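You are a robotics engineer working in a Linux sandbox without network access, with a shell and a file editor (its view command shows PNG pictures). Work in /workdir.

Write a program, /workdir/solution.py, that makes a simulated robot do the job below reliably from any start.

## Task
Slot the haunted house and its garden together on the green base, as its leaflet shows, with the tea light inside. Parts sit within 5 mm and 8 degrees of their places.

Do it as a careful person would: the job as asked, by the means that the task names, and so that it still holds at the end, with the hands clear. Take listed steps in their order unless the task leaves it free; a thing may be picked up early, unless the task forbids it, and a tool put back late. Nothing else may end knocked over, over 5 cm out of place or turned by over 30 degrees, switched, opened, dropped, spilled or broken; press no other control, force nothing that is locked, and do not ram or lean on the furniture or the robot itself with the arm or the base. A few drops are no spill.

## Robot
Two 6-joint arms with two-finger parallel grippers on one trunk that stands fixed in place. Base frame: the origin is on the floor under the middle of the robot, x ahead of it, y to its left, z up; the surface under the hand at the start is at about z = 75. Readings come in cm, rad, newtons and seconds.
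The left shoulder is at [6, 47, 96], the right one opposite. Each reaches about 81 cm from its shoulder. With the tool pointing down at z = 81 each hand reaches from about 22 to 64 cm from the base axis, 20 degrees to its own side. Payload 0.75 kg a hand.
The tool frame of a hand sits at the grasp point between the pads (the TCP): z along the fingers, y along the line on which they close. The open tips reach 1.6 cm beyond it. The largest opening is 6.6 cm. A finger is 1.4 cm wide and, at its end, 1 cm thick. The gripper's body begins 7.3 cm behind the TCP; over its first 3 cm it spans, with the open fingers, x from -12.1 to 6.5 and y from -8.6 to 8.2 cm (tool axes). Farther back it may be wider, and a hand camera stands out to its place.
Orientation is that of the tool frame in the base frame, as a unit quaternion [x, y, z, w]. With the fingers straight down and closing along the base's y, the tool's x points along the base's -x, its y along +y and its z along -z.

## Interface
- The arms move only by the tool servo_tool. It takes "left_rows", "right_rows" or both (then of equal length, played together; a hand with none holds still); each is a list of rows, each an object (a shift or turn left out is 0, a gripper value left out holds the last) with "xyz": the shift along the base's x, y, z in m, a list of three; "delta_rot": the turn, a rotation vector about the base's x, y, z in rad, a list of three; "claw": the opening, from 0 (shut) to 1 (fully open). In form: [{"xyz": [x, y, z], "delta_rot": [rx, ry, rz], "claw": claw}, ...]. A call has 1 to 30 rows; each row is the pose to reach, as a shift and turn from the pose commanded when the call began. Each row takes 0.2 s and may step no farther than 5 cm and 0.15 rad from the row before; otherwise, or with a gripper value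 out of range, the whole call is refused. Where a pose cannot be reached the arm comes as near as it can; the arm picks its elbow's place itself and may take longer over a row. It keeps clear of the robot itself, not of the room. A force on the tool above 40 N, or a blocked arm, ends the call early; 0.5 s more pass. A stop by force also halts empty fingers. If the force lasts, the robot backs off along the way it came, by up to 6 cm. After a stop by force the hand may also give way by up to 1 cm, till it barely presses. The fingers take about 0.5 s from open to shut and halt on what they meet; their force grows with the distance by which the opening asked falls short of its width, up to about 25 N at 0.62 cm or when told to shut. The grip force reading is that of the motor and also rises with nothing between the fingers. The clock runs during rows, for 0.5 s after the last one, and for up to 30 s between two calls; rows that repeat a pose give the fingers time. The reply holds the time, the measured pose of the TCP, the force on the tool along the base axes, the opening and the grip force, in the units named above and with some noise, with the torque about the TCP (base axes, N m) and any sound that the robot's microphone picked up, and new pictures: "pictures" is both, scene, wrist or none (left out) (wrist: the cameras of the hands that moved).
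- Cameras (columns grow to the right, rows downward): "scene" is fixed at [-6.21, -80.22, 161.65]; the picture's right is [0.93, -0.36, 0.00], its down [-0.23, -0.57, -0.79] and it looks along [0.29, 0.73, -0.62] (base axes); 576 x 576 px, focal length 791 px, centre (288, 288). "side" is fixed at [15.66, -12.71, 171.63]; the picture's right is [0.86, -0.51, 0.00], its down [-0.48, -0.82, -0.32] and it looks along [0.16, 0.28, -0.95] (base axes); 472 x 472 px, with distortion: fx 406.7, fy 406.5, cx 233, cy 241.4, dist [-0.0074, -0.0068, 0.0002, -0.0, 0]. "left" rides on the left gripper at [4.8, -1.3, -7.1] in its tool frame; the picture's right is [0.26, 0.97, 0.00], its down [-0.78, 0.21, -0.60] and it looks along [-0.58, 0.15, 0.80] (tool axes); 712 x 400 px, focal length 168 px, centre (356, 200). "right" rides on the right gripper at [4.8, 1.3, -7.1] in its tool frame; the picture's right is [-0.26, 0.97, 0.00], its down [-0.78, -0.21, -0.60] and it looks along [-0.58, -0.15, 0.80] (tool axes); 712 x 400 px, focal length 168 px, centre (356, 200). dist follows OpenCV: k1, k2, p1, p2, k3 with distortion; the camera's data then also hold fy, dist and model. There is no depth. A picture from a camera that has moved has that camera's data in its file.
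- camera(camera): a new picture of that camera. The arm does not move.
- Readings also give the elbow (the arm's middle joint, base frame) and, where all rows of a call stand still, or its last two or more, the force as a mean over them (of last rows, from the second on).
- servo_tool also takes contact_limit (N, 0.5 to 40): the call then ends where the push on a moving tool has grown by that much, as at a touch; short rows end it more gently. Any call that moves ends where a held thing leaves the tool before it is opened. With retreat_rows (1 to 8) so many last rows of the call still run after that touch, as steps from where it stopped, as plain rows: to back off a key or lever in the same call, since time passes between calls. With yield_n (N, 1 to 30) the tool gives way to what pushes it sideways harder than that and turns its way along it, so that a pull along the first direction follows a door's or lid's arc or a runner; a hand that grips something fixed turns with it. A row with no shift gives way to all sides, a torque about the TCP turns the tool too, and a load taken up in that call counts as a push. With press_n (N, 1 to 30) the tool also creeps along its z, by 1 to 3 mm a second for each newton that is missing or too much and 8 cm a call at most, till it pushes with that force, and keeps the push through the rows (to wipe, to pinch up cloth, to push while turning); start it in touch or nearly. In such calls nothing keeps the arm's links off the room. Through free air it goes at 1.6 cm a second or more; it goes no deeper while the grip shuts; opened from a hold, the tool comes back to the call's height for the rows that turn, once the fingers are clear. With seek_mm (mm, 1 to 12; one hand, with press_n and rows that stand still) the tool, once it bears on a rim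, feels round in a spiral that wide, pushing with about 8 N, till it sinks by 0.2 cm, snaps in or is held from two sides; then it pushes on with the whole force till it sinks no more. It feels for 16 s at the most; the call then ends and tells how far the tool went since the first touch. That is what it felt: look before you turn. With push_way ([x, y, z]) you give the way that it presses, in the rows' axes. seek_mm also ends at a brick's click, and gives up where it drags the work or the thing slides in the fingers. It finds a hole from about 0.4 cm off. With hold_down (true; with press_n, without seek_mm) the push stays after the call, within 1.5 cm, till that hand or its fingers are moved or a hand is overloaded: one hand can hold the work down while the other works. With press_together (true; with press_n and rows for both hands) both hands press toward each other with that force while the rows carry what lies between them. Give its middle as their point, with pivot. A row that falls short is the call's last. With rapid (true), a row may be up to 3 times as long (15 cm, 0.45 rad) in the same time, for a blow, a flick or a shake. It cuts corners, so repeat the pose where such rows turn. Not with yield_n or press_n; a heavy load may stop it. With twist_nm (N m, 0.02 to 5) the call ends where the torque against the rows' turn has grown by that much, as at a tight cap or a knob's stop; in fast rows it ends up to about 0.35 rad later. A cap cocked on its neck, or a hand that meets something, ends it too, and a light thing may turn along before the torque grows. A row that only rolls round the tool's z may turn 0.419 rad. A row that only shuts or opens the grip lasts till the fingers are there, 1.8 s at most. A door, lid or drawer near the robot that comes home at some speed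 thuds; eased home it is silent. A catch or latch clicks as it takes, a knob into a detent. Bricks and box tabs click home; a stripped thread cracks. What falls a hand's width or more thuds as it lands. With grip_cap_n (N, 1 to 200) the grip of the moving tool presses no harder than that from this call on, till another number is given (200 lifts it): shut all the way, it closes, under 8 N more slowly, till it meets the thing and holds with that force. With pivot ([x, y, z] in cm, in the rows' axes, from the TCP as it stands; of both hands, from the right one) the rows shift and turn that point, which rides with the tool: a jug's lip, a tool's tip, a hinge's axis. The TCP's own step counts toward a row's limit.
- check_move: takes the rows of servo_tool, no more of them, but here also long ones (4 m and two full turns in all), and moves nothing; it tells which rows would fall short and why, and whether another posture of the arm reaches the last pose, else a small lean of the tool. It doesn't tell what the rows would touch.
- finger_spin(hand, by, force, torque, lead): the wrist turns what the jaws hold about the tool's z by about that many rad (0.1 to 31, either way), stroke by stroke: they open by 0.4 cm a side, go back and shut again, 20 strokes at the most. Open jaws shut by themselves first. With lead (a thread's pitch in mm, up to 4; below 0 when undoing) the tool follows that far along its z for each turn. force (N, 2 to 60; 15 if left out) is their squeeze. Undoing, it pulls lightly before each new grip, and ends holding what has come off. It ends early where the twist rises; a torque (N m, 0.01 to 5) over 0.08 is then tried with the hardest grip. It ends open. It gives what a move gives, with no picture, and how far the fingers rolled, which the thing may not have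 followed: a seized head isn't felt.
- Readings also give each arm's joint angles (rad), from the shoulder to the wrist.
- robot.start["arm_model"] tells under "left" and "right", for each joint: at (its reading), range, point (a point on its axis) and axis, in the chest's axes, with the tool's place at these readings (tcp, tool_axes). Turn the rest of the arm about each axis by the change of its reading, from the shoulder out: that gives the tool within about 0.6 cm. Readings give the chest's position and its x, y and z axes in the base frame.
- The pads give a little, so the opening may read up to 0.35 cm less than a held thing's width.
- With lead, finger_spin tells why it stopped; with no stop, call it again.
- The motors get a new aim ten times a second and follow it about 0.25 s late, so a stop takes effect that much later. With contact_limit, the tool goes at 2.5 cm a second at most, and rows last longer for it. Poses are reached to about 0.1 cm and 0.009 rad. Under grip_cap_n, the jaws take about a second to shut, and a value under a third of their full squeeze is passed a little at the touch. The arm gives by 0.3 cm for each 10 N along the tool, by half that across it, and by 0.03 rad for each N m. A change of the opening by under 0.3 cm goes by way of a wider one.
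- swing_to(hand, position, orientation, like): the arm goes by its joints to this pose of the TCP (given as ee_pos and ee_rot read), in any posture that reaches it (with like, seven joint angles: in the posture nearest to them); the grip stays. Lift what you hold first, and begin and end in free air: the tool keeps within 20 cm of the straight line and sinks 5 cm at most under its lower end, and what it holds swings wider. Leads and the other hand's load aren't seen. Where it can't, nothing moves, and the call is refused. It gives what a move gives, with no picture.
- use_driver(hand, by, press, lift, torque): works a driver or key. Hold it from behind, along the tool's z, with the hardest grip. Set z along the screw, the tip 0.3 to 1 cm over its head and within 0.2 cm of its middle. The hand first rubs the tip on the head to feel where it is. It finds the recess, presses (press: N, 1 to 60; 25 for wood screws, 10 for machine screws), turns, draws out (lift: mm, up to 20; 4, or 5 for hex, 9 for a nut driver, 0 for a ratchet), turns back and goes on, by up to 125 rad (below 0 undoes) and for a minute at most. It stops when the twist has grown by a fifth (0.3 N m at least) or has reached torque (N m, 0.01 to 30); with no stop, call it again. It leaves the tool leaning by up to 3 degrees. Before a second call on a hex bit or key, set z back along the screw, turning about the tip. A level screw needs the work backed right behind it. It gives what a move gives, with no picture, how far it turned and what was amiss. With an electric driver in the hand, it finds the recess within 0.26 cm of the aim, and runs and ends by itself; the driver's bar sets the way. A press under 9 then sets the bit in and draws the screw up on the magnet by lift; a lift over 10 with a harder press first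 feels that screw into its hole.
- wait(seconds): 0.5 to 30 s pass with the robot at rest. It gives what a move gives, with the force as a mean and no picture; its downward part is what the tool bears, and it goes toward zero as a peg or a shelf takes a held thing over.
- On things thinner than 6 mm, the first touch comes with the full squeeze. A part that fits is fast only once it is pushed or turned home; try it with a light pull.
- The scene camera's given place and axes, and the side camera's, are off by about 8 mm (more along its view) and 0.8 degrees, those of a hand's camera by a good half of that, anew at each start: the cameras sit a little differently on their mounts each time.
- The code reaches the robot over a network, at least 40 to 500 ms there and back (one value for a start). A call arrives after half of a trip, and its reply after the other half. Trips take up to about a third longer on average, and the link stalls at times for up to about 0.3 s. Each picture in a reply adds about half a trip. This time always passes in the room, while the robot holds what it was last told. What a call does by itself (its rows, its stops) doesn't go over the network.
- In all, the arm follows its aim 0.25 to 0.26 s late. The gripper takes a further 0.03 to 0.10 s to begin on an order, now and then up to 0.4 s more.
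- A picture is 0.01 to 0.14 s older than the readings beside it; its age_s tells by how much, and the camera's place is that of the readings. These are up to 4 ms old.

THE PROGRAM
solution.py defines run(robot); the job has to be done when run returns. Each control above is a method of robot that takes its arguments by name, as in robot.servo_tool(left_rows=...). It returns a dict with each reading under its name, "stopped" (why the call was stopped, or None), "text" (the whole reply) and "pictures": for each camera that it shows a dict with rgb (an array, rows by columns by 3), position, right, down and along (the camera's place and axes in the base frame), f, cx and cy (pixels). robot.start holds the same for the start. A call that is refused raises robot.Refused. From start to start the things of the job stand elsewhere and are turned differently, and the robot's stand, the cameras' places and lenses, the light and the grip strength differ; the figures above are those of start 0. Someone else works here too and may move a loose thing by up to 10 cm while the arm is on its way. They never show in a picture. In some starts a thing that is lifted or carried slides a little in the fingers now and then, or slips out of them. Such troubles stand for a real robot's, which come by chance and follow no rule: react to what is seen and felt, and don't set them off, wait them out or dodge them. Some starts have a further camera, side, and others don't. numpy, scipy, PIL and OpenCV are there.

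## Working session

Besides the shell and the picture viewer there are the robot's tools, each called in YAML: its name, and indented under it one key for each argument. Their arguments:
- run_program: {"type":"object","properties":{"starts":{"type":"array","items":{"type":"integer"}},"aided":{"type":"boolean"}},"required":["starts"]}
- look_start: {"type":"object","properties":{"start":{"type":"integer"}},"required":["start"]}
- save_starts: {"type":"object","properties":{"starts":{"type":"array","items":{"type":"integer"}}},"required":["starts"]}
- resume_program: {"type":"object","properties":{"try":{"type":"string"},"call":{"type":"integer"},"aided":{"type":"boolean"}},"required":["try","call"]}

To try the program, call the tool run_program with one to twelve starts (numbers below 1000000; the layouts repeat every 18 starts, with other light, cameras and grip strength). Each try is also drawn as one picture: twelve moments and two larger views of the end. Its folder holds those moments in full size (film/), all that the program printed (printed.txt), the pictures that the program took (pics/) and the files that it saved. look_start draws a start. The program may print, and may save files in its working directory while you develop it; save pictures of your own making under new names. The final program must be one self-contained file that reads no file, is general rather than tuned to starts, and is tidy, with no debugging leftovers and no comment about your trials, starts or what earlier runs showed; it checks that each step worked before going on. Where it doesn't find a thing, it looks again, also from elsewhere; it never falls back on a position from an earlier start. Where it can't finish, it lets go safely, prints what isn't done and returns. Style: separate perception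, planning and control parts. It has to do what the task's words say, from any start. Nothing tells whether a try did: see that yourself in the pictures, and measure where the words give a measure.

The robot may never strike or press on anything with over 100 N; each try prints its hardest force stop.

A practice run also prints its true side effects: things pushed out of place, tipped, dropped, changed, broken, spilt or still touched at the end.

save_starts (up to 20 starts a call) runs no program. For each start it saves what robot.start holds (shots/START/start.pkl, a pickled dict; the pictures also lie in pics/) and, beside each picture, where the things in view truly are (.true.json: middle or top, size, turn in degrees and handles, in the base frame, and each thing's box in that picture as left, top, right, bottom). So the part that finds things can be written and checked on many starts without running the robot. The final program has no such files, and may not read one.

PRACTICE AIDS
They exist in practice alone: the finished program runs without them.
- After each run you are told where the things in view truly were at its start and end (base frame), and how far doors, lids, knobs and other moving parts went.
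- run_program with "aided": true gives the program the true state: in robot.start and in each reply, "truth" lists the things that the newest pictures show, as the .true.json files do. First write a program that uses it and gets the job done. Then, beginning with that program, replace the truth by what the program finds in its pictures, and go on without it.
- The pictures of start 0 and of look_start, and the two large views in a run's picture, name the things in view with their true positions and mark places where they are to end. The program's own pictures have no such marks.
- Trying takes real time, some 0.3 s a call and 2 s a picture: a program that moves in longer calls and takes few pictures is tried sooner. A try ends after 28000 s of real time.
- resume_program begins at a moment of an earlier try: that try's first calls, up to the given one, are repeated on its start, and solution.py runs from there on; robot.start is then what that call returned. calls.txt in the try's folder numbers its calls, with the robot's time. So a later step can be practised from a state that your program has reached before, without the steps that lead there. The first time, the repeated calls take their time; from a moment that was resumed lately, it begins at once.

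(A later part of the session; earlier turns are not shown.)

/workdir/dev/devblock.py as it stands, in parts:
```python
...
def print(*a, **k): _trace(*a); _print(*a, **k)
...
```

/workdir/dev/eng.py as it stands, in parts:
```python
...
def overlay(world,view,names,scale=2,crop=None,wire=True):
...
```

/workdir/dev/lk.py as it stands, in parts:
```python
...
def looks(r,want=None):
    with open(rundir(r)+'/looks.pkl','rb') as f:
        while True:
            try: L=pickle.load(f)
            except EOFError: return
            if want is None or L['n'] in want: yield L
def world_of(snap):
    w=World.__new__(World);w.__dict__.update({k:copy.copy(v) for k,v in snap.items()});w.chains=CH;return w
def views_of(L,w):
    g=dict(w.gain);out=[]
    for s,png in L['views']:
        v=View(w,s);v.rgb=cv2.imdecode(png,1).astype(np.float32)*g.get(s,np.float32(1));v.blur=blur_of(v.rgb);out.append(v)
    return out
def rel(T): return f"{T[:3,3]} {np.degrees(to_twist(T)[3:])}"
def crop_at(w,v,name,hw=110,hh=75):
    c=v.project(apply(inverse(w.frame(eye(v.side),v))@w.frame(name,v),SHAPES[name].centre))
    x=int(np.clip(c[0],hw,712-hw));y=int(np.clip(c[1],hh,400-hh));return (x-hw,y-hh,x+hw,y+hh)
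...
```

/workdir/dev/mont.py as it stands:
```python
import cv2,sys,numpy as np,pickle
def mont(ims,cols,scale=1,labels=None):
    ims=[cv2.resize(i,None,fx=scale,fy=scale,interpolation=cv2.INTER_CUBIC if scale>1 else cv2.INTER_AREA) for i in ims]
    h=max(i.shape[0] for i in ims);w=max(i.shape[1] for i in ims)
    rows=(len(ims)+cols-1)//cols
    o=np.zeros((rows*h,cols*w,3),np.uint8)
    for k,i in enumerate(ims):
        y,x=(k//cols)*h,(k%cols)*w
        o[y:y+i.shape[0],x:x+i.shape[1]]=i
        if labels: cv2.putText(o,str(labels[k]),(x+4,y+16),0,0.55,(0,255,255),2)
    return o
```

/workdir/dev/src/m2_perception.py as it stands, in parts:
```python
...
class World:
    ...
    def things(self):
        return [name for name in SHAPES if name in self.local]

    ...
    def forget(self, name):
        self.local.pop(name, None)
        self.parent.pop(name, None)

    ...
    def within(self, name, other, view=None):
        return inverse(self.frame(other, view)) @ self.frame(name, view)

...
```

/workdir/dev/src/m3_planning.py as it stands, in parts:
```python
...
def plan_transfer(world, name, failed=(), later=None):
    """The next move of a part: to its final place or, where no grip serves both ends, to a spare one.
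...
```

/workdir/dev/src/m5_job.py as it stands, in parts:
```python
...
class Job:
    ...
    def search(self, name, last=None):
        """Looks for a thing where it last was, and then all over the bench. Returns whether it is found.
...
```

```bash
cd /workdir; python3 - <<'E'
import glob,re,numpy as np
rows=[]
for f in sorted(glob.glob('runs/01[3-6]_start*/trace.txt')+glob.glob('runs/025_start*/trace.txt')):
    take=None
    for l in open(f):
        if '] take ' in l: take=l.strip()
        m=re.search(r'line True asked \[\s*(\S+)\s+(\S+)\s+1\.6\s*\] got \[(.*?)\] force \[(.*?)\]',l)
        if m and take:
            got=[float(x) for x in m[3].split()];F=[float(x) for x in m[4].split(',')]
            rows.append((F[2],got[2],f.split('/')[1],take[:120],F));take=None
rows.sort()
print(len(rows))
for r in rows[:32]: print(r)
E
```

```text
240
(-9.9, 0.43, '025_start71', '[900 2324s] take gate left lean 45 pinch [0.  0.  2.9] at [44.96 -9.95 76.54] tilt 0 -> base True', [10.2, -10.0, -9.9])
(-8.0, 0.13, '025_start59', '[958 2026s] take first pumpkin right lean 44 pinch [-0.18 -0.15  0.66] at [64.81 -7.38 75.74] tilt 47 -> base False', [16.5, 6.9, -8.0])
(-6.8, 0.62, '025_start71', '[403 846s] take tall tree left lean 9 pinch [ 0.  -2.2  6.8] at [30.79  3.55 75.48] tilt 0 -> forked tree True', [0.1, -1.5, -6.8])
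(-6.3, 0.85, '025_start58', '[629 1292s] take gate right lean 36 pinch [0.  0.  2.9] at [44.54 -4.9  76.49] tilt 0 -> base True', [2.3, 1.6, -6.3])
(-5.0, 0.62, '025_start66', '[281 574s] take forked tree left lean 36 pinch [0.   1.75 6.3 ] at [49.23 -4.99 76.46] tilt 0 -> base True', [2.6, -2.4, -5.0])
(-4.7, 0.64, '025_start70', '[33 151s] take tea light left lean 45 pinch [ 0.   -0.35  2.3 ] at [61.53  4.72 75.04] tilt 0 -> base True', [4.2, -5.2, -4.7])
(-4.4, 1.64, '025_start64', '[280 689s] take bat right lean 27 pinch [0.   1.25 1.6 ] at [ 35.15 -18.07  75.61] tilt 0 -> roof True', [-0.6, 0.5, -4.4])
(-4.4, 1.75, '025_start69', '[185 443s] take second side wall left lean 0 pinch [0.  0.  4.7] at [34.65 34.97 75.47] tilt 0 -> base True', [-1.1, 0.1, -4.4])
(-4.3, 1.62, '025_start86', '[318 668s] take bat right lean 45 pinch [0.   1.25 1.6 ] at [ 45.83 -17.64  75.59] tilt 0 -> roof True', [2.1, 1.0, -4.3])
(-4.2, 0.34, '025_start58', '[512 1018s] take first pumpkin right lean 36 pinch [0.   0.29 0.7 ] at [56.06  0.46 75.94] tilt 1 -> garden rack False', [-0.8, 0.1, -4.2])
(-4.2, 1.67, '025_start70', '[176 426s] take second side wall left lean 0 pinch [0.  0.  4.7] at [44.7  34.52 75.41] tilt 0 -> base True', [-0.2, 0.1, -4.2])
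(-4.1, 0.54, '025_start59', '[42 192s] take tea light left lean 36 pinch [ 0.   -0.29  1.2 ] at [57.74  0.97 75.09] tilt 0 -> base True', [6.4, -6.2, -4.1])
(-4.1, 1.65, '025_start58', '[259 513s] take bat right lean 45 pinch [0.   1.25 1.6 ] at [ 40.28 -12.89  75.54] tilt 0 -> roof True', [3.4, 1.6, -4.1])
(-4.1, 1.87, '025_start61', '[670 1970s] take second fence left lean 0 pinch [0.  0.  1.2] at [31.84 34.48 76.51] tilt 0 -> base True', [-0.5, 0.4, -4.1])
(-4.0, 1.39, '025_start59', '[1094 2406s] take gate right lean 27 pinch [0.  0.  2.9] at [50.78 -9.81 76.5 ] tilt 0 -> base True', [0.2, 1.1, -4.0])
(-4.0, 1.45, '025_start57', '[488 1584s] take first pumpkin right lean 18 pinch [ 0.   -0.15  0.62] at [ 23.83 -15.32  76.02] tilt 2 -> base False', [0.0, -0.2, -4.0])
(-4.0, 1.6, '025_start59', '[1060 2324s] take second pumpkin right lean 21 pinch [0.   0.23 0.65] at [ 44.11 -13.31  77.25] tilt 48 -> base True', [0.2, 0.4, -4.0])
(-4.0, 1.73, '025_start71', '[263 542s] take bat right lean 36 pinch [0.   1.25 1.6 ] at [ 40.54 -17.84  75.61] tilt 1 -> roof True', [4.3, 1.0, -4.0])
(-4.0, 1.83, '025_start64', '[203 547s] take second side wall left lean 0 pinch [0.  0.  4.7] at [34.65 34.34 75.45] tilt 0 -> base True', [0.2, 0.7, -4.0])
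(-4.0, 1.83, '025_start64', '[583 1424s] take second pumpkin right lean 5 pinch [0.   0.4  0.81] at [ 27.55 -25.01  75.73] tilt 49 -> garden rack Fal', [0.6, -0.4, -4.0])
(-3.9, 1.09, '025_start65', '[285 616s] take forked tree left lean 36 pinch [0.  0.  3.4] at [44.85 -9.08 76.44] tilt 0 -> base True', [2.7, -1.2, -3.9])
(-3.9, 1.42, '025_start64', '[243 617s] take roof left lean 0 pinch [0.   0.   0.74] at [48.88 17.31 79.94] tilt 0 -> base True', [0.1, -0.2, -3.9])
(-3.9, 1.46, '025_start71', '[63 207s] take door wall left lean 0 pinch [0.  0.  8.2] at [48.44 34.57 76.57] tilt 0 -> base True', [-0.7, 0.2, -3.9])
(-3.9, 1.73, '025_start69', '[139 352s] take first side wall left lean 0 pinch [0.  0.  4.7] at [38.87 35.03 75.44] tilt 0 -> base True', [-0.6, 1.0, -3.9])
(-3.9, 1.73, '025_start70', '[253 561s] take bat right lean 45 pinch [0.   1.25 1.6 ] at [ 45.93 -17.85  75.55] tilt 0 -> roof True', [3.9, 1.4, -3.9])
(-3.9, 1.74, '025_start58', '[89 247s] take rear wall left lean 0 pinch [0.  0.  8.2] at [52.03 39.65 76.51] tilt 0 -> base True', [-0.1, 0.0, -3.9])
(-3.9, 1.8, '025_start61', '[458 1468s] take first pumpkin right lean 26 pinch [0.  0.5 1.1] at [ 30.39 -15.35  76.82] tilt 116 -> garden rack False', [1.7, 1.4, -3.9])
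(-3.9, 1.8, '025_start69', '[553 1306s] take first pumpkin right lean 5 pinch [ 0.   -0.4   0.81] at [ 31.96 -10.51  77.35] tilt 49 -> garden rack F', [0.0, 0.6, -3.9])
(-3.8, 0.69, '025_start69', '[299 671s] take forked tree left lean 36 pinch [0.  0.  3.4] at [44.34 -9.37 76.45] tilt 0 -> base True', [0.5, 0.2, -3.8])
(-3.8, 1.02, '025_start71', '[229 469s] take roof left lean 9 pinch [0.   0.   0.74] at [54.62 14.95 79.94] tilt 0 -> base True', [-0.5, -1.3, -3.8])
(-3.8, 1.18, '025_start65', '[390 834s] take gravestone left lean 27 pinch [0. 0. 2.] at [36.44 -9.23 76.51] tilt 0 -> base True', [2.1, -1.9, -3.8])
(-3.8, 1.39, '025_start71', '[875 2244s] take second pumpkin right lean 4 pinch [ 0.   -0.35  0.75] at [ 37.36 -10.3   77.26] tilt 49 -> garden rack ', [0.1, 0.3, -3.8])
```

```bash
cd /workdir; for s in 58 64 65 66 67 69 86; do echo "#### $s"; grep -nE "^[a-z ]+: |STOP|TEXT|cpu" runs/025_start$s/trace.txt | cut -c1-150 | head -40; done; grep -n "review" -A22 runs/025_start64/trace.txt | cut -c1-250 | head -60
```

```text
#### 58
449:[620 1279s]    STOP stopped in row 1 (right hand): the force on the tool changed by as much as was asked; the commanded pose now l
546:[749 1526s] cpu 491.18053432
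#### 64
238:[305 745s]    STOP stopped in row 1 (right hand): the force on the tool changed by as much as was asked; the commanded pose now l
575:bat: it does not show in its place
592:bat: it has turned in the fingers
612:[785 1956s] cpu 758.8326057669999
#### 65
517:[673 1434s] cpu 467.111713689
#### 66
352:[477 1026s]    STOP stopped in row 1 (right hand): the force on the tool changed by as much as was asked; the commanded pose now l
511:[671 1475s] cpu 444.36327700199996
#### 67
347:[475 970s]    STOP stopped in row 1 (left hand): the force on the tool changed by as much as was asked; the commanded pose now li
367:[502 1040s]    STOP stopped in row 1 (right hand): the force on the tool changed by as much as was asked; the commanded pose now l
390:[531 1092s]    STOP stopped in row 1 (right hand): the force on the tool changed by as much as was asked; the commanded pose now l
559:[762 1644s]    STOP stopped in row 2 (left hand): the force on the tool changed by as much as was asked; the commanded pose now li
576:[779 1695s] cpu 543.877182584
#### 69
312:[432 991s]    STOP stopped in row 1 (left hand): the force on the tool changed by as much as was asked; the commanded pose now li
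614:[831 2114s] cpu 768.538773023
#### 86
442:[637 1267s]    STOP stopped in row 1 (right hand): the force on the tool changed by as much as was asked; the commanded pose now l
591:[834 1668s] cpu 492.665264769
568:[735 1839s] review 
569-[737 1845s]    look l: base (198, 0.88) 
570-[737 1845s] park left
571-[740 1854s]    look r: base (265, 0.87) 
572-[742 1860s]    look l: base (126, 0.85) 
573-[744 1867s]    look r: base (141, 0.88) 
574:[744 1867s]   review -> ['bat']
575-bat: it does not show in its place
576-[744 1867s] ===== bat {'unsure': True}
577-[744 1867s] search ('bat', array([34.93, 11.73, 88.98]))
578-[744 1867s] park right
579-[747 1877s]    look l: base (155, 0.86) 
580-[749 1882s]    look l: base (194, 0.88) 
581-[749 1882s]    find bat 2 True base [34.92 11.52 87.49] [-8.36  0.67 -5.59] tilt 8 3.4s
582-[749 1882s] take bat left lean 17 pinch [0.   1.25 1.6 ] at [34.92 11.52 87.49] tilt 8 -> roof True
583-[751 1894s]    look l: base (99, 0.86) F (40, 0.85)  in base [ 2.98  0.   11.03] [-8.4   0.15 -0.06] 
584-[752 1896s]     settle 1 calls -> 0.4 [-0.03 -0.09  0.08] [ 0.02 -0.07 -0.12]
585-[753 1898s]     line True asked [-0.09 -0.05 -2.86] got [-0.18 -0.01 -2.79] force [1.1, -0.4, 2.7] gap 1.92
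586-[753 1898s]     settle 0 calls -> 0.8 [-0.    0.1   0.08] [-0.15 -0.    0.11]
587-[754 1899s]   grip -> 0.00 gap 0.26 force 21.1
588-[756 1902s]     line True asked [0.  0.  1.6] got [-0.06  0.03  1.55] force [0.0, 0.1, -3.3] gap 0.26
589-[758 1904s]    look l: base (103, 0.89) F (19, 0.64)  in base [ 3.01 -0.48 16.06] [-22.28  -0.12   0.99] tip [-0.03  1.55  1.52] lean 5 True 
590-[758 1904s] put bat left roof True [0.   0.   0.41]
591-[763 1919s]    look r: base (73, 0.81) F (28, 0.87) | l: base (135, 0.86) F (16, 0.82)  in base [ 2.94 -0.64 15.06] [  2.92  18.4  177.31] tip [-0.01  1.31  1.67] lean 10 True 
592-bat: it has turned in the fingers
593-[765 1923s]    look l: base (136, 0.87) F (16, 0.85)  in base [ 2.94 -0.66 16.15] [  2.74  17.89 177.53] tip [-0.02  1.34  1.67] lean 9 True 
594-[765 1923s] put bat left roof True [ 0.   -0.    0.41]
595-[768 1927s]    look r: base (77, 0.82) F (29, 0.84) | l: base (95, 0.86) F (15, 0.68)  in base [ 2.97 -0.07 15.47] [  0.11   0.71 179.27] tip [-0.01  1.3   1.71] lean 10 True 
596-[769 1930s]     settle 1 calls -> 0.5 [-0.05 -0.03  0.11] [-0.21  0.09  0.19]
```

```bash
cd /workdir; sed -n 702,745p runs/025_start59/trace.txt | cut -c1-230; sed -n 849,878p runs/025_start59/trace.txt | cut -c1-230
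```

```text
[954 2012s] ===== first pumpkin 
[954 2012s] search ('first pumpkin', array([64.63, -7.84, 76.22]))
[956 2019s]    look r: base (144, 0.88) [('r', 'leaflet', (185, 0.28)), ('r', 'roof', (85, 0.18))]
[958 2026s]    look r: base (355, 0.82) [('r', 'leaflet', (88, 0.34))]
[958 2026s]    find first pumpkin 2 True None [64.81 -7.38 75.74] [  46.49   30.8  -109.26] tilt 47 3.3s
[958 2026s] take first pumpkin right lean 44 pinch [-0.18 -0.15  0.66] at [64.81 -7.38 75.74] tilt 47 -> base False
[960 2038s]    look r: base (0, 0.0) F (63, 0.63)  in base [ 21.53 -18.95  -0.84] [  42.62   31.38 -109.46] 
[962 2043s]     settle 2 calls -> 0.9 [ 0.09  0.21 -0.02] [ 0.97  0.45 -0.13]
[963 2045s]     line True asked [-0.09  0.23 -2.31] got [ 0.09 -0.06 -2.11] force [-4.2, -4.9, 4.1] gap 4.58
[964 2046s]    look r: base (0, 0.0) F (65, 0.63)  in base [ 21.39 -18.77  -0.86] [  42.21   33.99 -110.74] [('r', 'leaflet', (84, 0.07))]
[968 2051s]     settle 4 calls -> 1.6 [0.31 0.18 0.09] [ 0.61 -0.94 -0.43]
[969 2053s]   grip -> 0.00 gap 2.6 force 23.9
[971 2056s]     line True asked [0.  0.  1.6] got [-0.27 -0.21  0.13] force [16.5, 6.9, -8.0] gap 2.6
[973 2060s]    look r: base (0, 0.0) F (63, 0.46)  in base [ 19.74 -16.94   9.22] [  36.93   40.3  -112.17] tip [-0.1   0.34  0.74] lean 33 True 
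[973 2060s] put first pumpkin right base False [-4.73 -0.97  0.66]
[973 2060s] park left
[980 2095s]    look l: base (177, 0.76) F (24, 0.42) | r: base (272, 0.78) F (71, 0.51)  in base [-4.49 -1.61  4.15] [-25.65 -38.81  57.04] tip [-0.07  0.28  0.76] lean 32 True [('r', 'roof', (133, 0.14))]
[981 2098s]     settle 1 calls -> 0.8 [ 0.38 -0.1   0.21] [-2.9  -3.42 -0.23]
[983 2101s]     settle 2 calls -> 0.8 [ 0.04 -0.13  0.01] [ 0.27  0.43 -0.1 ]
[984 2102s]    look r: base (298, 0.83) F (71, 0.52)  in base [-4.86 -0.76  1.17] [-25.28 -44.91  56.17] tip [-0.1   0.36  0.7 ] lean 32 True 
[984 2102s]     settle 0 calls -> 0.8 [-0.03 -0.14 -0.14] [ 0.87  0.78 -0.19]
[985 2105s]     dip True asked 0.61 got [ 0.03 -0.01  0.01] force [-1.3, -2.4, 6.3]
[986 2106s]     dip True asked 0.61 got [-0.1   0.08  0.01] force [-1.6, -3.6, 9.7]
[987 2107s]     dip True asked 0.63 got [ 0.14 -0.01 -0.15] force [-4.1, -7.0, 12.0]
[987 2107s]   enter -> first pumpkin e 0.0 aside 0 h 0.39 off [-0.23 -0.14] F 12.0
[988 2108s]   lower first pumpkin floor None force 8.0: 0.45(13)
[989 2109s]    look l: base (150, 0.76) F (25, 0.48) | r: base (285, 0.83) F (60, 0.46)  in base [-4.72 -0.54  0.82] [-22.8  -40.56  56.77] tip [-0.03  0.19  0.82] lean 28 True [('l', 'roof', (181, 0.31))]
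[989 2109s]   sits -> True h 0.16 [0.47 3.5 ] [0.43 0.11 0.1 ]
[991 2114s]   grip -> 3.86 gap 3.83 force 0.3
[993 2117s]    look l: base (181, 0.68) F (29, 0.03) | r: base (340, 0.77) F (58, 0.0)  in base [-4.73 -0.97  0.66] [-25.05 -43.44  56.27] [('l', 'roof', (183, 0.32))]
[993 2117s]    find first pumpkin 2 True None [41.84 10.83 77.28] [-44.02  30.05  93.6 ] tilt 47 1.8s
[994 2121s] search ('first pumpkin', array([41.65, 11.53, 77.96]))
[994 2121s] park right
[998 2135s]    look l: base (279, 0.82) [('l', 'roof', (182, 0.13))]
[1000 2139s]    look l: base (294, 0.83) [('l', 'roof', (185, 0.13))]
[1000 2139s]    find first pumpkin 2 True None [41.88 10.97 77.25] [-44.64  27.41  91.71] tilt 47 1.6s
first pumpkin: no grip was found for it
[1000 2139s] search ('first pumpkin', array([41.67, 11.66, 77.94]))
[1002 2147s]    look l: base (291, 0.84) [('l', 'roof', (177, 0.12))]
[1004 2153s]    look l: base (369, 0.85) 
[1004 2153s]    find first pumpkin 2 True None [41.8  11.01 77.25] [-43.8   31.11  97.73] tilt 47 1.6s
first pumpkin: no grip was found for it
[1004 2153s] search ('first pumpkin', array([41.59, 11.71, 77.93]))
[1006 2164s]    look l: base (295, 0.84) [('l', 'roof', (159, 0.09))]
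[1128 2482s] ===== first fence 
[1128 2482s] take first fence left lean 9 pinch [0.  2.2 1.7] at [41.32 34.54 76.49] tilt 0 -> base True
[1130 2489s]    look l: base (21, 0.84) F (84, 0.86)  in base [-2.34 22.7   0.04] [ 0.28 -0.    0.71] 
[1131 2492s]     settle 1 calls -> 0.7 [-0.01 -0.16  0.09] [ 0.13 -0.04 -0.04]
[1132 2494s]     line True asked [-0.15  0.   -2.  ] got [-0.13 -0.   -1.94] force [1.1, 0.3, 2.0] gap 1.88
[1132 2494s]     settle 0 calls -> 0.4 [-0.01 -0.04  0.07] [ 0.25 -0.07  0.03]
[1133 2495s]   grip -> 0.00 gap 0.2 force 24.0
[1135 2498s]     line True asked [0.  0.  1.6] got [-0.14  0.01  1.55] force [-1.3, 1.7, -3.4] gap 0.2
[1137 2500s]    look l: base (0, 0.0) F (45, 0.69)  in base [-2.23 22.62  3.93] [ 0.11 -0.35  0.54] tip [-0.    2.25  1.68] lean 9 True 
[1137 2500s] put first fence left base True [-7.4 -7.8  0. ]
[1137 2500s] park right
[1142 2523s]    look r: base (312, 0.85) F (52, 0.73) | l: base (171, 0.83) F (53, 0.8)  in base [-7.74 -7.5   5.44] [ 5.12  0.48 -0.33] tip [-0.    2.23  1.83] lean 5 True 
[1144 2528s]     settle 2 calls -> 0.4 [ 0.01  0.03 -0.15] [-0.58 -1.61 -0.44]
[1149 2534s]     settle 5 calls -> 2.2 [ 0.   -0.36  0.31] [-1.    0.89 -0.13]
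[1150 2536s]    look l: base (173, 0.82) F (38, 0.83)  in base [-7.29 -8.27  1.89] [-15.6   -1.33  -0.16] tip [-0.01  2.36  1.94] lean 21 True 
first fence: it has turned in the fingers
[1152 2540s]    look l: base (188, 0.82) F (37, 0.79)  in base [-7.31 -8.34  6.74] [-15.8   -1.05  -0.09] tip [-0.01  2.34  1.93] lean 22 True 
[1152 2540s] put first fence left base True [-7.4 -7.8  0. ]
[1155 2546s]    look r: base (337, 0.84) F (48, 0.79) | l: base (195, 0.84) F (37, 0.82)  in base [-7.06 -7.78  7.01] [-0.37 -0.37  0.04] tip [-0.01  2.34  1.9 ] lean 22 True [('r', 'bat', (39, 0.01))]
[1157 2552s]     settle 2 calls -> 0.4 [ 0.   -0.03  0.02] [ 0.41  0.14 -0.27]
[1158 2554s]    look l: base (170, 0.85) F (40, 0.85)  in base [-7.34 -7.91  1.39] [-0.46 -0.26  0.23] tip [-0.01  2.34  1.92] lean 22 True 
[1158 2554s]     settle 0 calls -> 0.6 [ 0.04 -0.04  0.12] [-0.01 -0.04 -0.23]
[1159 2556s]     dip True asked 0.49 got [-0.11  0.07 -0.35] force [0.3, -0.3, 2.0]
[1159 2556s]     settle 0 calls -> 0.5 [0.04 0.1  0.  ] [ 0.51  0.05 -0.16]
[1159 2556s]   enter -> first fence e 1.0 aside 0 h 1.04 off [0.07 0.05] F 2.0
[1163 2560s]   lower first fence floor None force 8.0: 0.49(2) 0.10(2) -0.01(6) -0.01(11)
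[1164 2562s]    look r: base (320, 0.8) F (58, 0.52) | l: base (171, 0.86) F (32, 0.86)  in base [-7.41 -7.78  0.07] [-0.14 -0.13  0.14] tip [-0.    2.34  1.87] lean 22 True 
[1164 2562s]   sits -> True h 0.07 [0.07 0.23] [-0.01  0.02  0.07]
[1166 2567s]   grip -> 1.10 gap 1.08 force 0.0
[1168 2570s]    look r: base (321, 0.83) F (76, 0.68) | l: base (170, 0.86) F (55, 0.87)  in base [-7.41 -7.73  0.04] [1.07 0.63 0.03] 
```

```bash
cd /workdir; cat > dev/r2.py <<'E'
import sys;sys.path.insert(0,'dev')
from lk import *
import eng
L=next(looks('25.59',[1004]));w=world_of(L['after'])
name='first pumpkin'
for n in w.things(): print(n,w.parent[n],rel(w.within(n,'base')))
print(plan_transfer(w,name))
w.forget('bat');t=plan_transfer(w,name);print(t and (t.cost,t.side,t.place.parent,t.place.final))
E
python3 dev/r2.py; python3 dev/lk.py 25.59 989,993,1004 3 full 1
```

```text
base None [0. 0. 0.] [0. 0. 0.]
wall rack None [ 4.1  22.82 -0.06] [0.1  0.07 0.55]
garden rack None [  7.15 -25.72  -0.01] [-0.07 -0.06  0.55]
leaflet None [23.31 -1.49 -1.76] [0.3  1.19 0.67]
rear wall base [ 6.2   0.04 -0.02] [-0.3  -0.93  0.53]
door wall base [-0.16 -0.05  0.03] [-0.06  0.08 -0.02]
moon base [  6.43 -10.27   0.04] [-0.05 -0.03 -1.36]
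forked tree base [ 4.38 10.09 -0.05] [0.31 2.31 0.96]
tall tree garden rack [ 11.79 -30.05  -1.08] [0.36 0.15 0.65]
ghost base [  1.03 -10.3    0.03] [-0.17 -0.01 -0.54]
gate garden rack [  7.51 -21.53   0.02] [-0.01  0.11  0.62]
gravestone base [-2.76 10.07  0.01] [ 0.38 -0.08 -0.19]
bat None [ -7.26 -11.54   0.05] [  -0.38   -0.12 -178.5 ]
roof base [ 3.68 -0.03 10.32] [ 0.26 -0.2  90.12]
tea light base [ 3.09 -0.11 -0.44] [ -0.74  -1.01 -44.95]
first side wall base [ 3.07 -4.04  0.03] [ 0.15 -0.14 89.85]
second side wall base [3.11 3.95 0.01] [-0.09 -0.23 89.47]
first fence wall rack [-2.22 22.77  0.05] [ 0.27 -0.03  0.49]
second fence wall rack [-6.42 22.73  0.06] [ 0.25 -0.15  0.53]
first pumpkin None [-1.54 -0.83  0.71] [-44.63  28.05  91.89]
second pumpkin None [ 22.74 -35.73  -0.79] [-30.72  40.38  69.75]
None
None
```

View /workdir/dev/a.png

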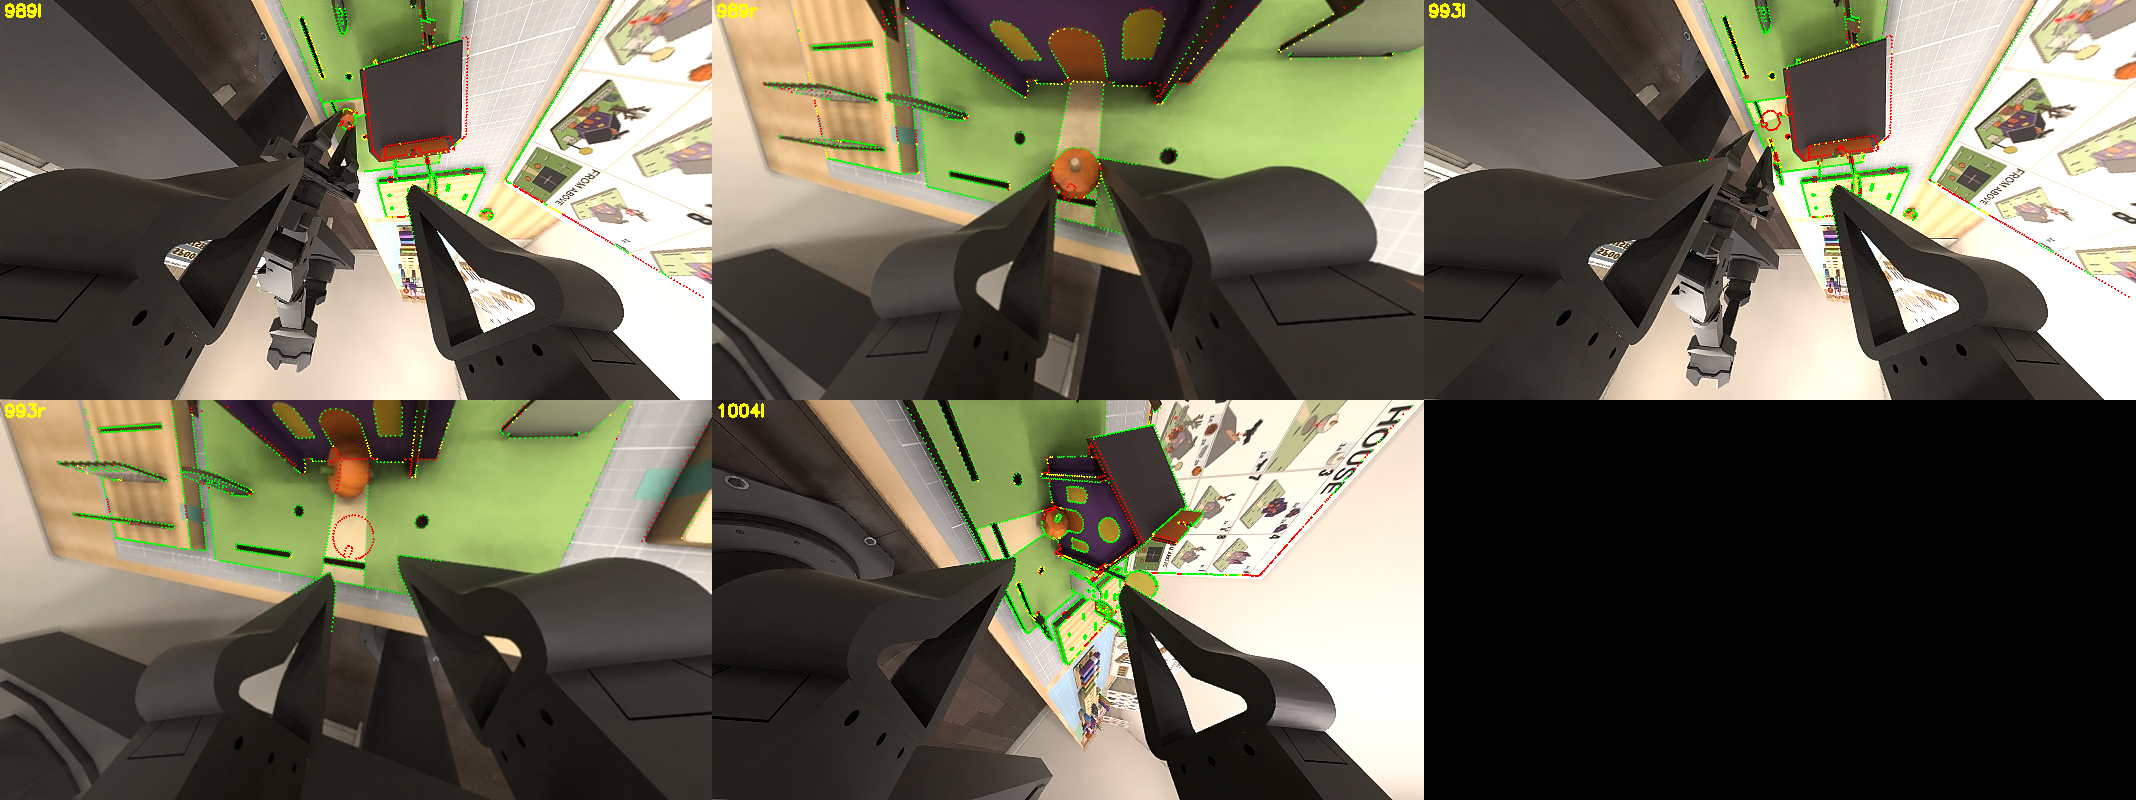

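```bash
cd /workdir; python3 - <<'E'
import sys;sys.path.insert(0,'dev')
from lk import *
ims=[];lab=[]
for L in looks('25.59',[956,958,960,964,973,980,984]):
    w=world_of(L['after'])
    for v in views_of(L,w):
        if v.side!='right': continue
        c=crop_at(w,v,'first pumpkin',45,38)
        ims+=[overlay(w,v,[],5,c),overlay(w,v,['first pumpkin'],5,c)];lab+=[str(L['n'])]*2
cv2.imwrite('dev/a.png',mont(ims,4,1,lab))
E
```

```text
(no output)
```

View /workdir/dev/a.png

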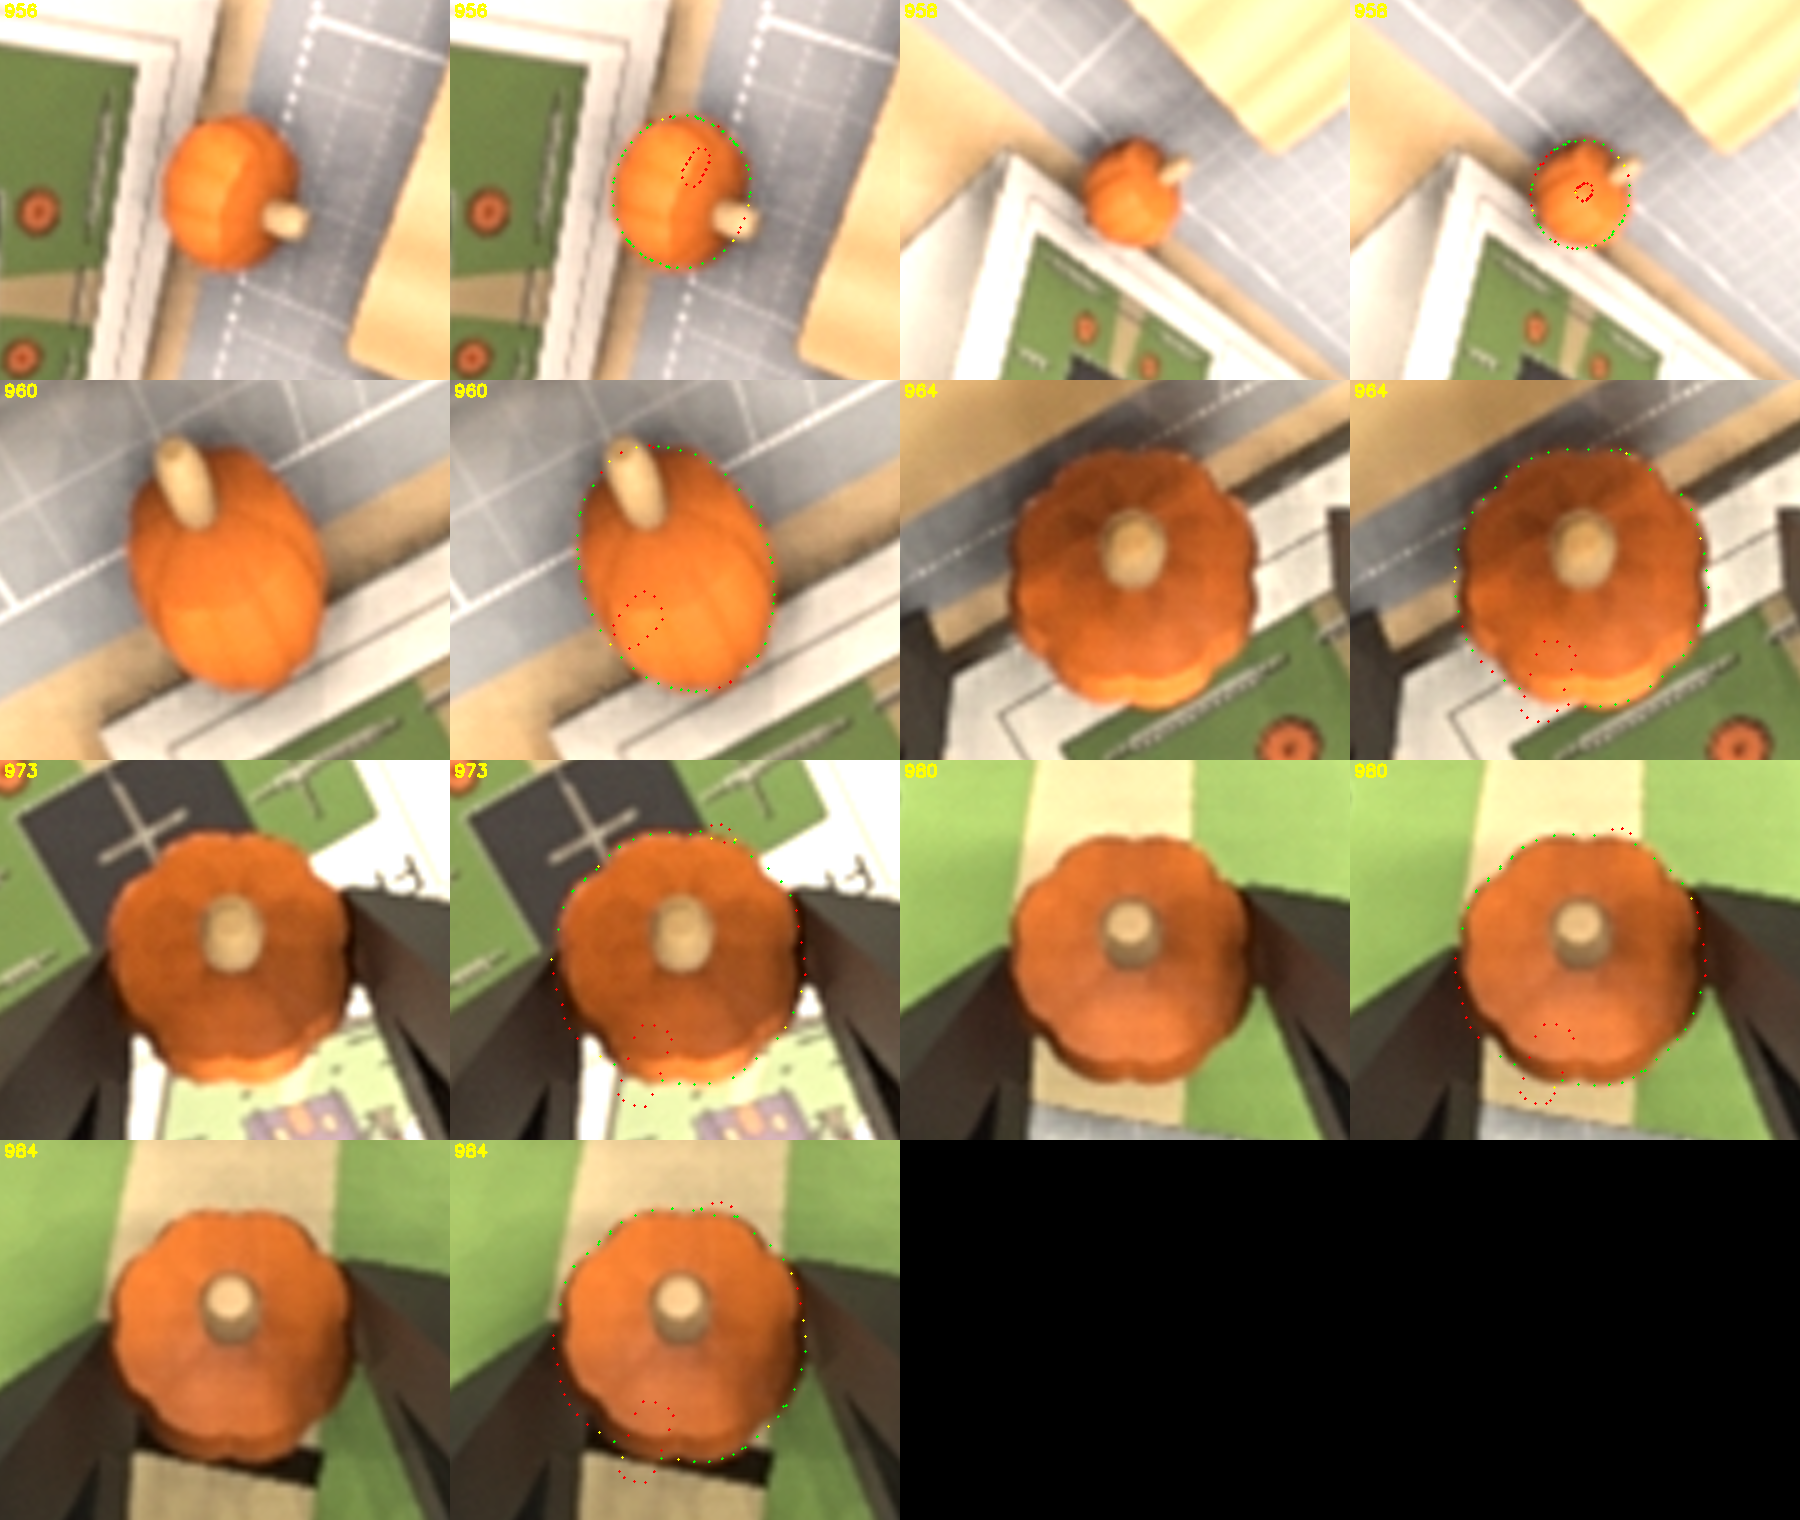

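```bash
cd /workdir; grep -n "^def resting" -A12 dev/src/m*.py; grep -n "^class Shape" -A32 dev/src/m1*.py; sed -n 1,25p dev/src/m1*.py; python3 - <<'E'
import glob,re,numpy as np
for f in sorted(glob.glob('runs/01[56]_start*/trace.txt')+glob.glob('runs/025_start*/trace.txt')):
    cur=None;out=[]
    for l in open(f):
        m=re.search(r'\[(\d+) \d+s\] take (\w+ \w+|\w+) (left|right).*tilt (\d+)',l)
        if m:
            cur=[] if 'pumpkin' in m[2] else None
            if cur is not None: out.append((m[1],m[4],cur))
        if cur is not None and ' look ' in l and len(cur)<3:
            cur+= [float(x) for x in re.findall(r'F \(\d+, (\S+?)\)',l)]
    print(f.split('/')[1],' '.join(f"{n}/{t}:{np.array(c)}" for n,t,c in out if c and min(c)<0.68))
E
```

```text
dev/src/m1_models.py:79:def resting(shape, tip, yaw=0.0):
dev/src/m1_models.py-80-    """The pose of a shape, tipped over by so many degrees, with its centre over the origin."""
dev/src/m1_models.py-81-    turn = pose(yaw=yaw, pitch=tip)
dev/src/m1_models.py-82-    x, y, _ = apply(turn, shape.centre)
dev/src/m1_models.py-83-    return moved(turn, [-x, -y, -apply(turn, shape.corners)[:, 2].min()])
dev/src/m1_models.py-84-
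dev/src/m1_models.py-85-
dev/src/m1_models.py-86-def mirrored(*pieces):
dev/src/m1_models.py-87-    """The whole outline from the pieces of its right half, which run from bottom to top."""
dev/src/m1_models.py-88-    half = np.concatenate([np.asarray(piece, float).reshape(-1, 2) for piece in pieces])
dev/src/m1_models.py-89-    return np.r_[half, (half * [-1, 1])[::-1][half[::-1, 0] > 1e-6]]
dev/src/m1_models.py-90-
dev/src/m1_models.py-91-
37:class Shape:
38-    """What a thing looks like and how it may be held.
39-
40-    A plate stands in its own y-z plane with its shoulders at z = 0. `pinches` are the holds for
41-    fingers that close along x, and `waists` those on the edges of a plate that has fallen flat.
42-    `foot` is the half width and the lowest z of what goes into a slot. `rests` are the ways in which
43-    it may lie on a level surface, as the turn about its y in degrees.
44-    """
45-
46-    solids: list
47-    kind: str = "fixture"
48-    pinches: tuple = ()
49-    waists: tuple = ()
50-    foot: tuple = (0.0, 0.0)
51-    rests: tuple = (0,)
52-
53-    @property
54-    def round(self):
55-        return self.kind in ("light", "pumpkin")
56-
57-    def __post_init__(self):
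58-        self.corners = np.concatenate([solid.corners for solid in self.solids])
59-        self.centre = (self.corners.min(0) + self.corners.max(0)) / 2
60-        points = np.concatenate([solid.edge_point for solid in self.solids] +
61-                                [solid.surface(0.5)[0] for solid in self.solids] + [self.corners])
62-        self.points = points[np.unique(np.round(points / 0.3), axis=0, return_index=True)[1]]
63-        self.radius = np.linalg.norm(self.corners - self.centre, axis=1).max()
64-
65-    @functools.cached_property
66-    def skin(self):
67-        """Samples of the surface as rows of point, normal, material and area; rare colours count more."""
68-        pitch, rows = self.radius / (5 if self.round else 11), []
69-        for solid in self.solids:


# ==================================================================================================
# Models of the kit and of the hands
# ==================================================================================================

TABLE_Z = 75.0
SIDES = ("left", "right")

# OPEN stands for whatever the models don't cover, HIDDEN for the robot's own bulk.
(OPEN, HIDDEN, FINGER, GREEN, SAND, SLOT, BURNT, RECESS, PINE, OAK, DOWEL, PURPLE, YELLOW, MOON, ORANGE,
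 BARK, BLACK, GREY, WHITE, SLATE, FLAME, STEM, PAPER) = range(23)
COLOURS = np.array([
    (170, 165, 160), (70, 64, 58), (80, 72, 64), (150, 175, 96), (235, 212, 160), (42, 32, 22),
    (95, 65, 45), (84, 63, 49), (235, 192, 140), (190, 150, 102), (160, 128, 90), (145, 86, 134),
    (260, 196, 82), (290, 250, 112), (240, 122, 55), (145, 97, 63), (75, 62, 55), (152, 140, 130),
    (255, 235, 216), (70, 62, 58), (300, 240, 150), (120, 115, 45), (270, 250, 232)], np.float32)

PLY = 0.3
BOARD = 1.5
TAB_DEPTH = 1.0
MOUTH = 0.57
PLATE_AXES = np.array([[0, 0, 1, 0], [1, 0, 0, 0], [0, 1, 0, 0], [0, 0, 0, 1]], float)


015_start39 460/1:[0.88 0.76 0.6 ] 491/49:[0.86 0.8  0.64] 528/49:[0.88 0.71 0.6 ] 559/49:[0.88 0.72 0.72 0.45]
015_start40 511/1:[0.86 0.72 0.64] 586/0:[0.89 0.86 0.61]
015_start41 732/48:[0.85 0.52 0.8  0.46] 766/47:[0.8  0.66 0.67] 794/49:[0.89 0.78 0.7  0.66]
015_start44 568/49:[0.86 0.84 0.64] 606/49:[0.8  0.67 0.63]
015_start45 555/1:[0.79 0.73 0.57]
015_start46 26/1:[0.88 0.76 0.63] 612/50:[0.88 0.85 0.65] 637/48:[0.84 0.73 0.72 0.65] 667/48:[0.81 0.71 0.78 0.65]
015_start47 576/2:[0.71 0.73 0.75 0.59]
015_start49 518/2:[0.75 0.69 0.51] 558/1:[0.84 0.77 0.6 ]
015_start50 639/0:[0.85 0.69 0.63]
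015_start53 512/0:[0.84 0.8  0.61]
015_start55 670/0:[0.73 0.61 0.78 0.47] 707/2:[0.7  0.61 0.45]
015_start60 485/1:[0.88 0.82 0.66] 513/48:[0.77 0.6  0.76 0.59] 541/48:[0.81 0.74 0.62]
016_start36 505/0:[0.88 0.82 0.65] 539/0:[0.87 0.79 0.62]
016_start38 531/0:[0.76 0.8  0.64] 572/1:[0.9  0.81 0.64]
016_start43 523/115:[0.78 0.59 0.62] 555/49:[0.89 0.77 0.61] 592/1:[0.88 0.82 0.63]
016_start48 529/1:[0.77 0.73 0.6 ] 563/1:[0.83 0.73 0.51]
016_start51 
016_start52 685/1:[0.84 0.79 0.58] 719/1:[0.81 0.62 0.51]
016_start54 485/1:[0.88 0.79 0.6 ] 518/1:[0.86 0.75 0.66]
016_start56 590/1:[0.81 0.63 0.57]
016_start62 481/1:[0.82 0.73 0.59] 546/48:[0.8  0.69 0.74 0.63]
016_start63 572/1:[0.82 0.74 0.52] 605/0:[0.85 0.75 0.64]
016_start68 390/0:[0.83 0.72 0.58] 431/1:[0.86 0.82 0.61]
016_start78 439/50:[0.83 0.65 0.65]
025_start57 488/2:[0.88 0.84 0.63] 604/48:[0.84 0.88 0.67] 703/49:[0.89 0.75 0.64 0.56]
025_start58 512/1:[0.87 0.81 0.67] 596/0:[0.88 0.88 0.65]
025_start59 958/47:[0.63 0.63 0.46] 1030/49:[0.77 0.69 0.59]
025_start61 458/116:[0.79 0.56 0.59] 490/49:[0.85 0.76 0.   0.51] 526/0:[0.88 0.79 0.64]
025_start64 34/1:[0.86 0.73 0.65] 516/48:[0.84 0.7  0.65 0.61] 545/48:[0.84 0.76 0.59]
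025_start65 18/1:[0.89 0.83 0.61] 488/48:[0.84 0.65 0.86 0.53]
025_start66 493/1:[0.75 0.7  0.56] 531/1:[0.82 0.71 0.58]
025_start67 546/2:[0.78 0.71 0.51] 638/1:[0.82 0.77 0.53]
025_start69 553/49:[0.86 0.66 0.65] 581/49:[0.86 0.72 0.65 0.59] 687/48:[0.87 0.79 0.78 0.5 ]
025_start70 586/0:[0.81 0.77 0.59] 626/0:[0.88 0.84 0.64]
025_start71 631/1:[0.87 0.8  0.65] 673/0:[0.9  0.79 0.57] 705/48:[0.86 0.77 0.66] 732/49:[0.84 0.64 0.53 0.64] 791/48:[0.84 0.67 0.68 0.66]
025_start86 650/0:[0.85 0.7  0.67] 694/1:[0.86 0.77 0.51]
```

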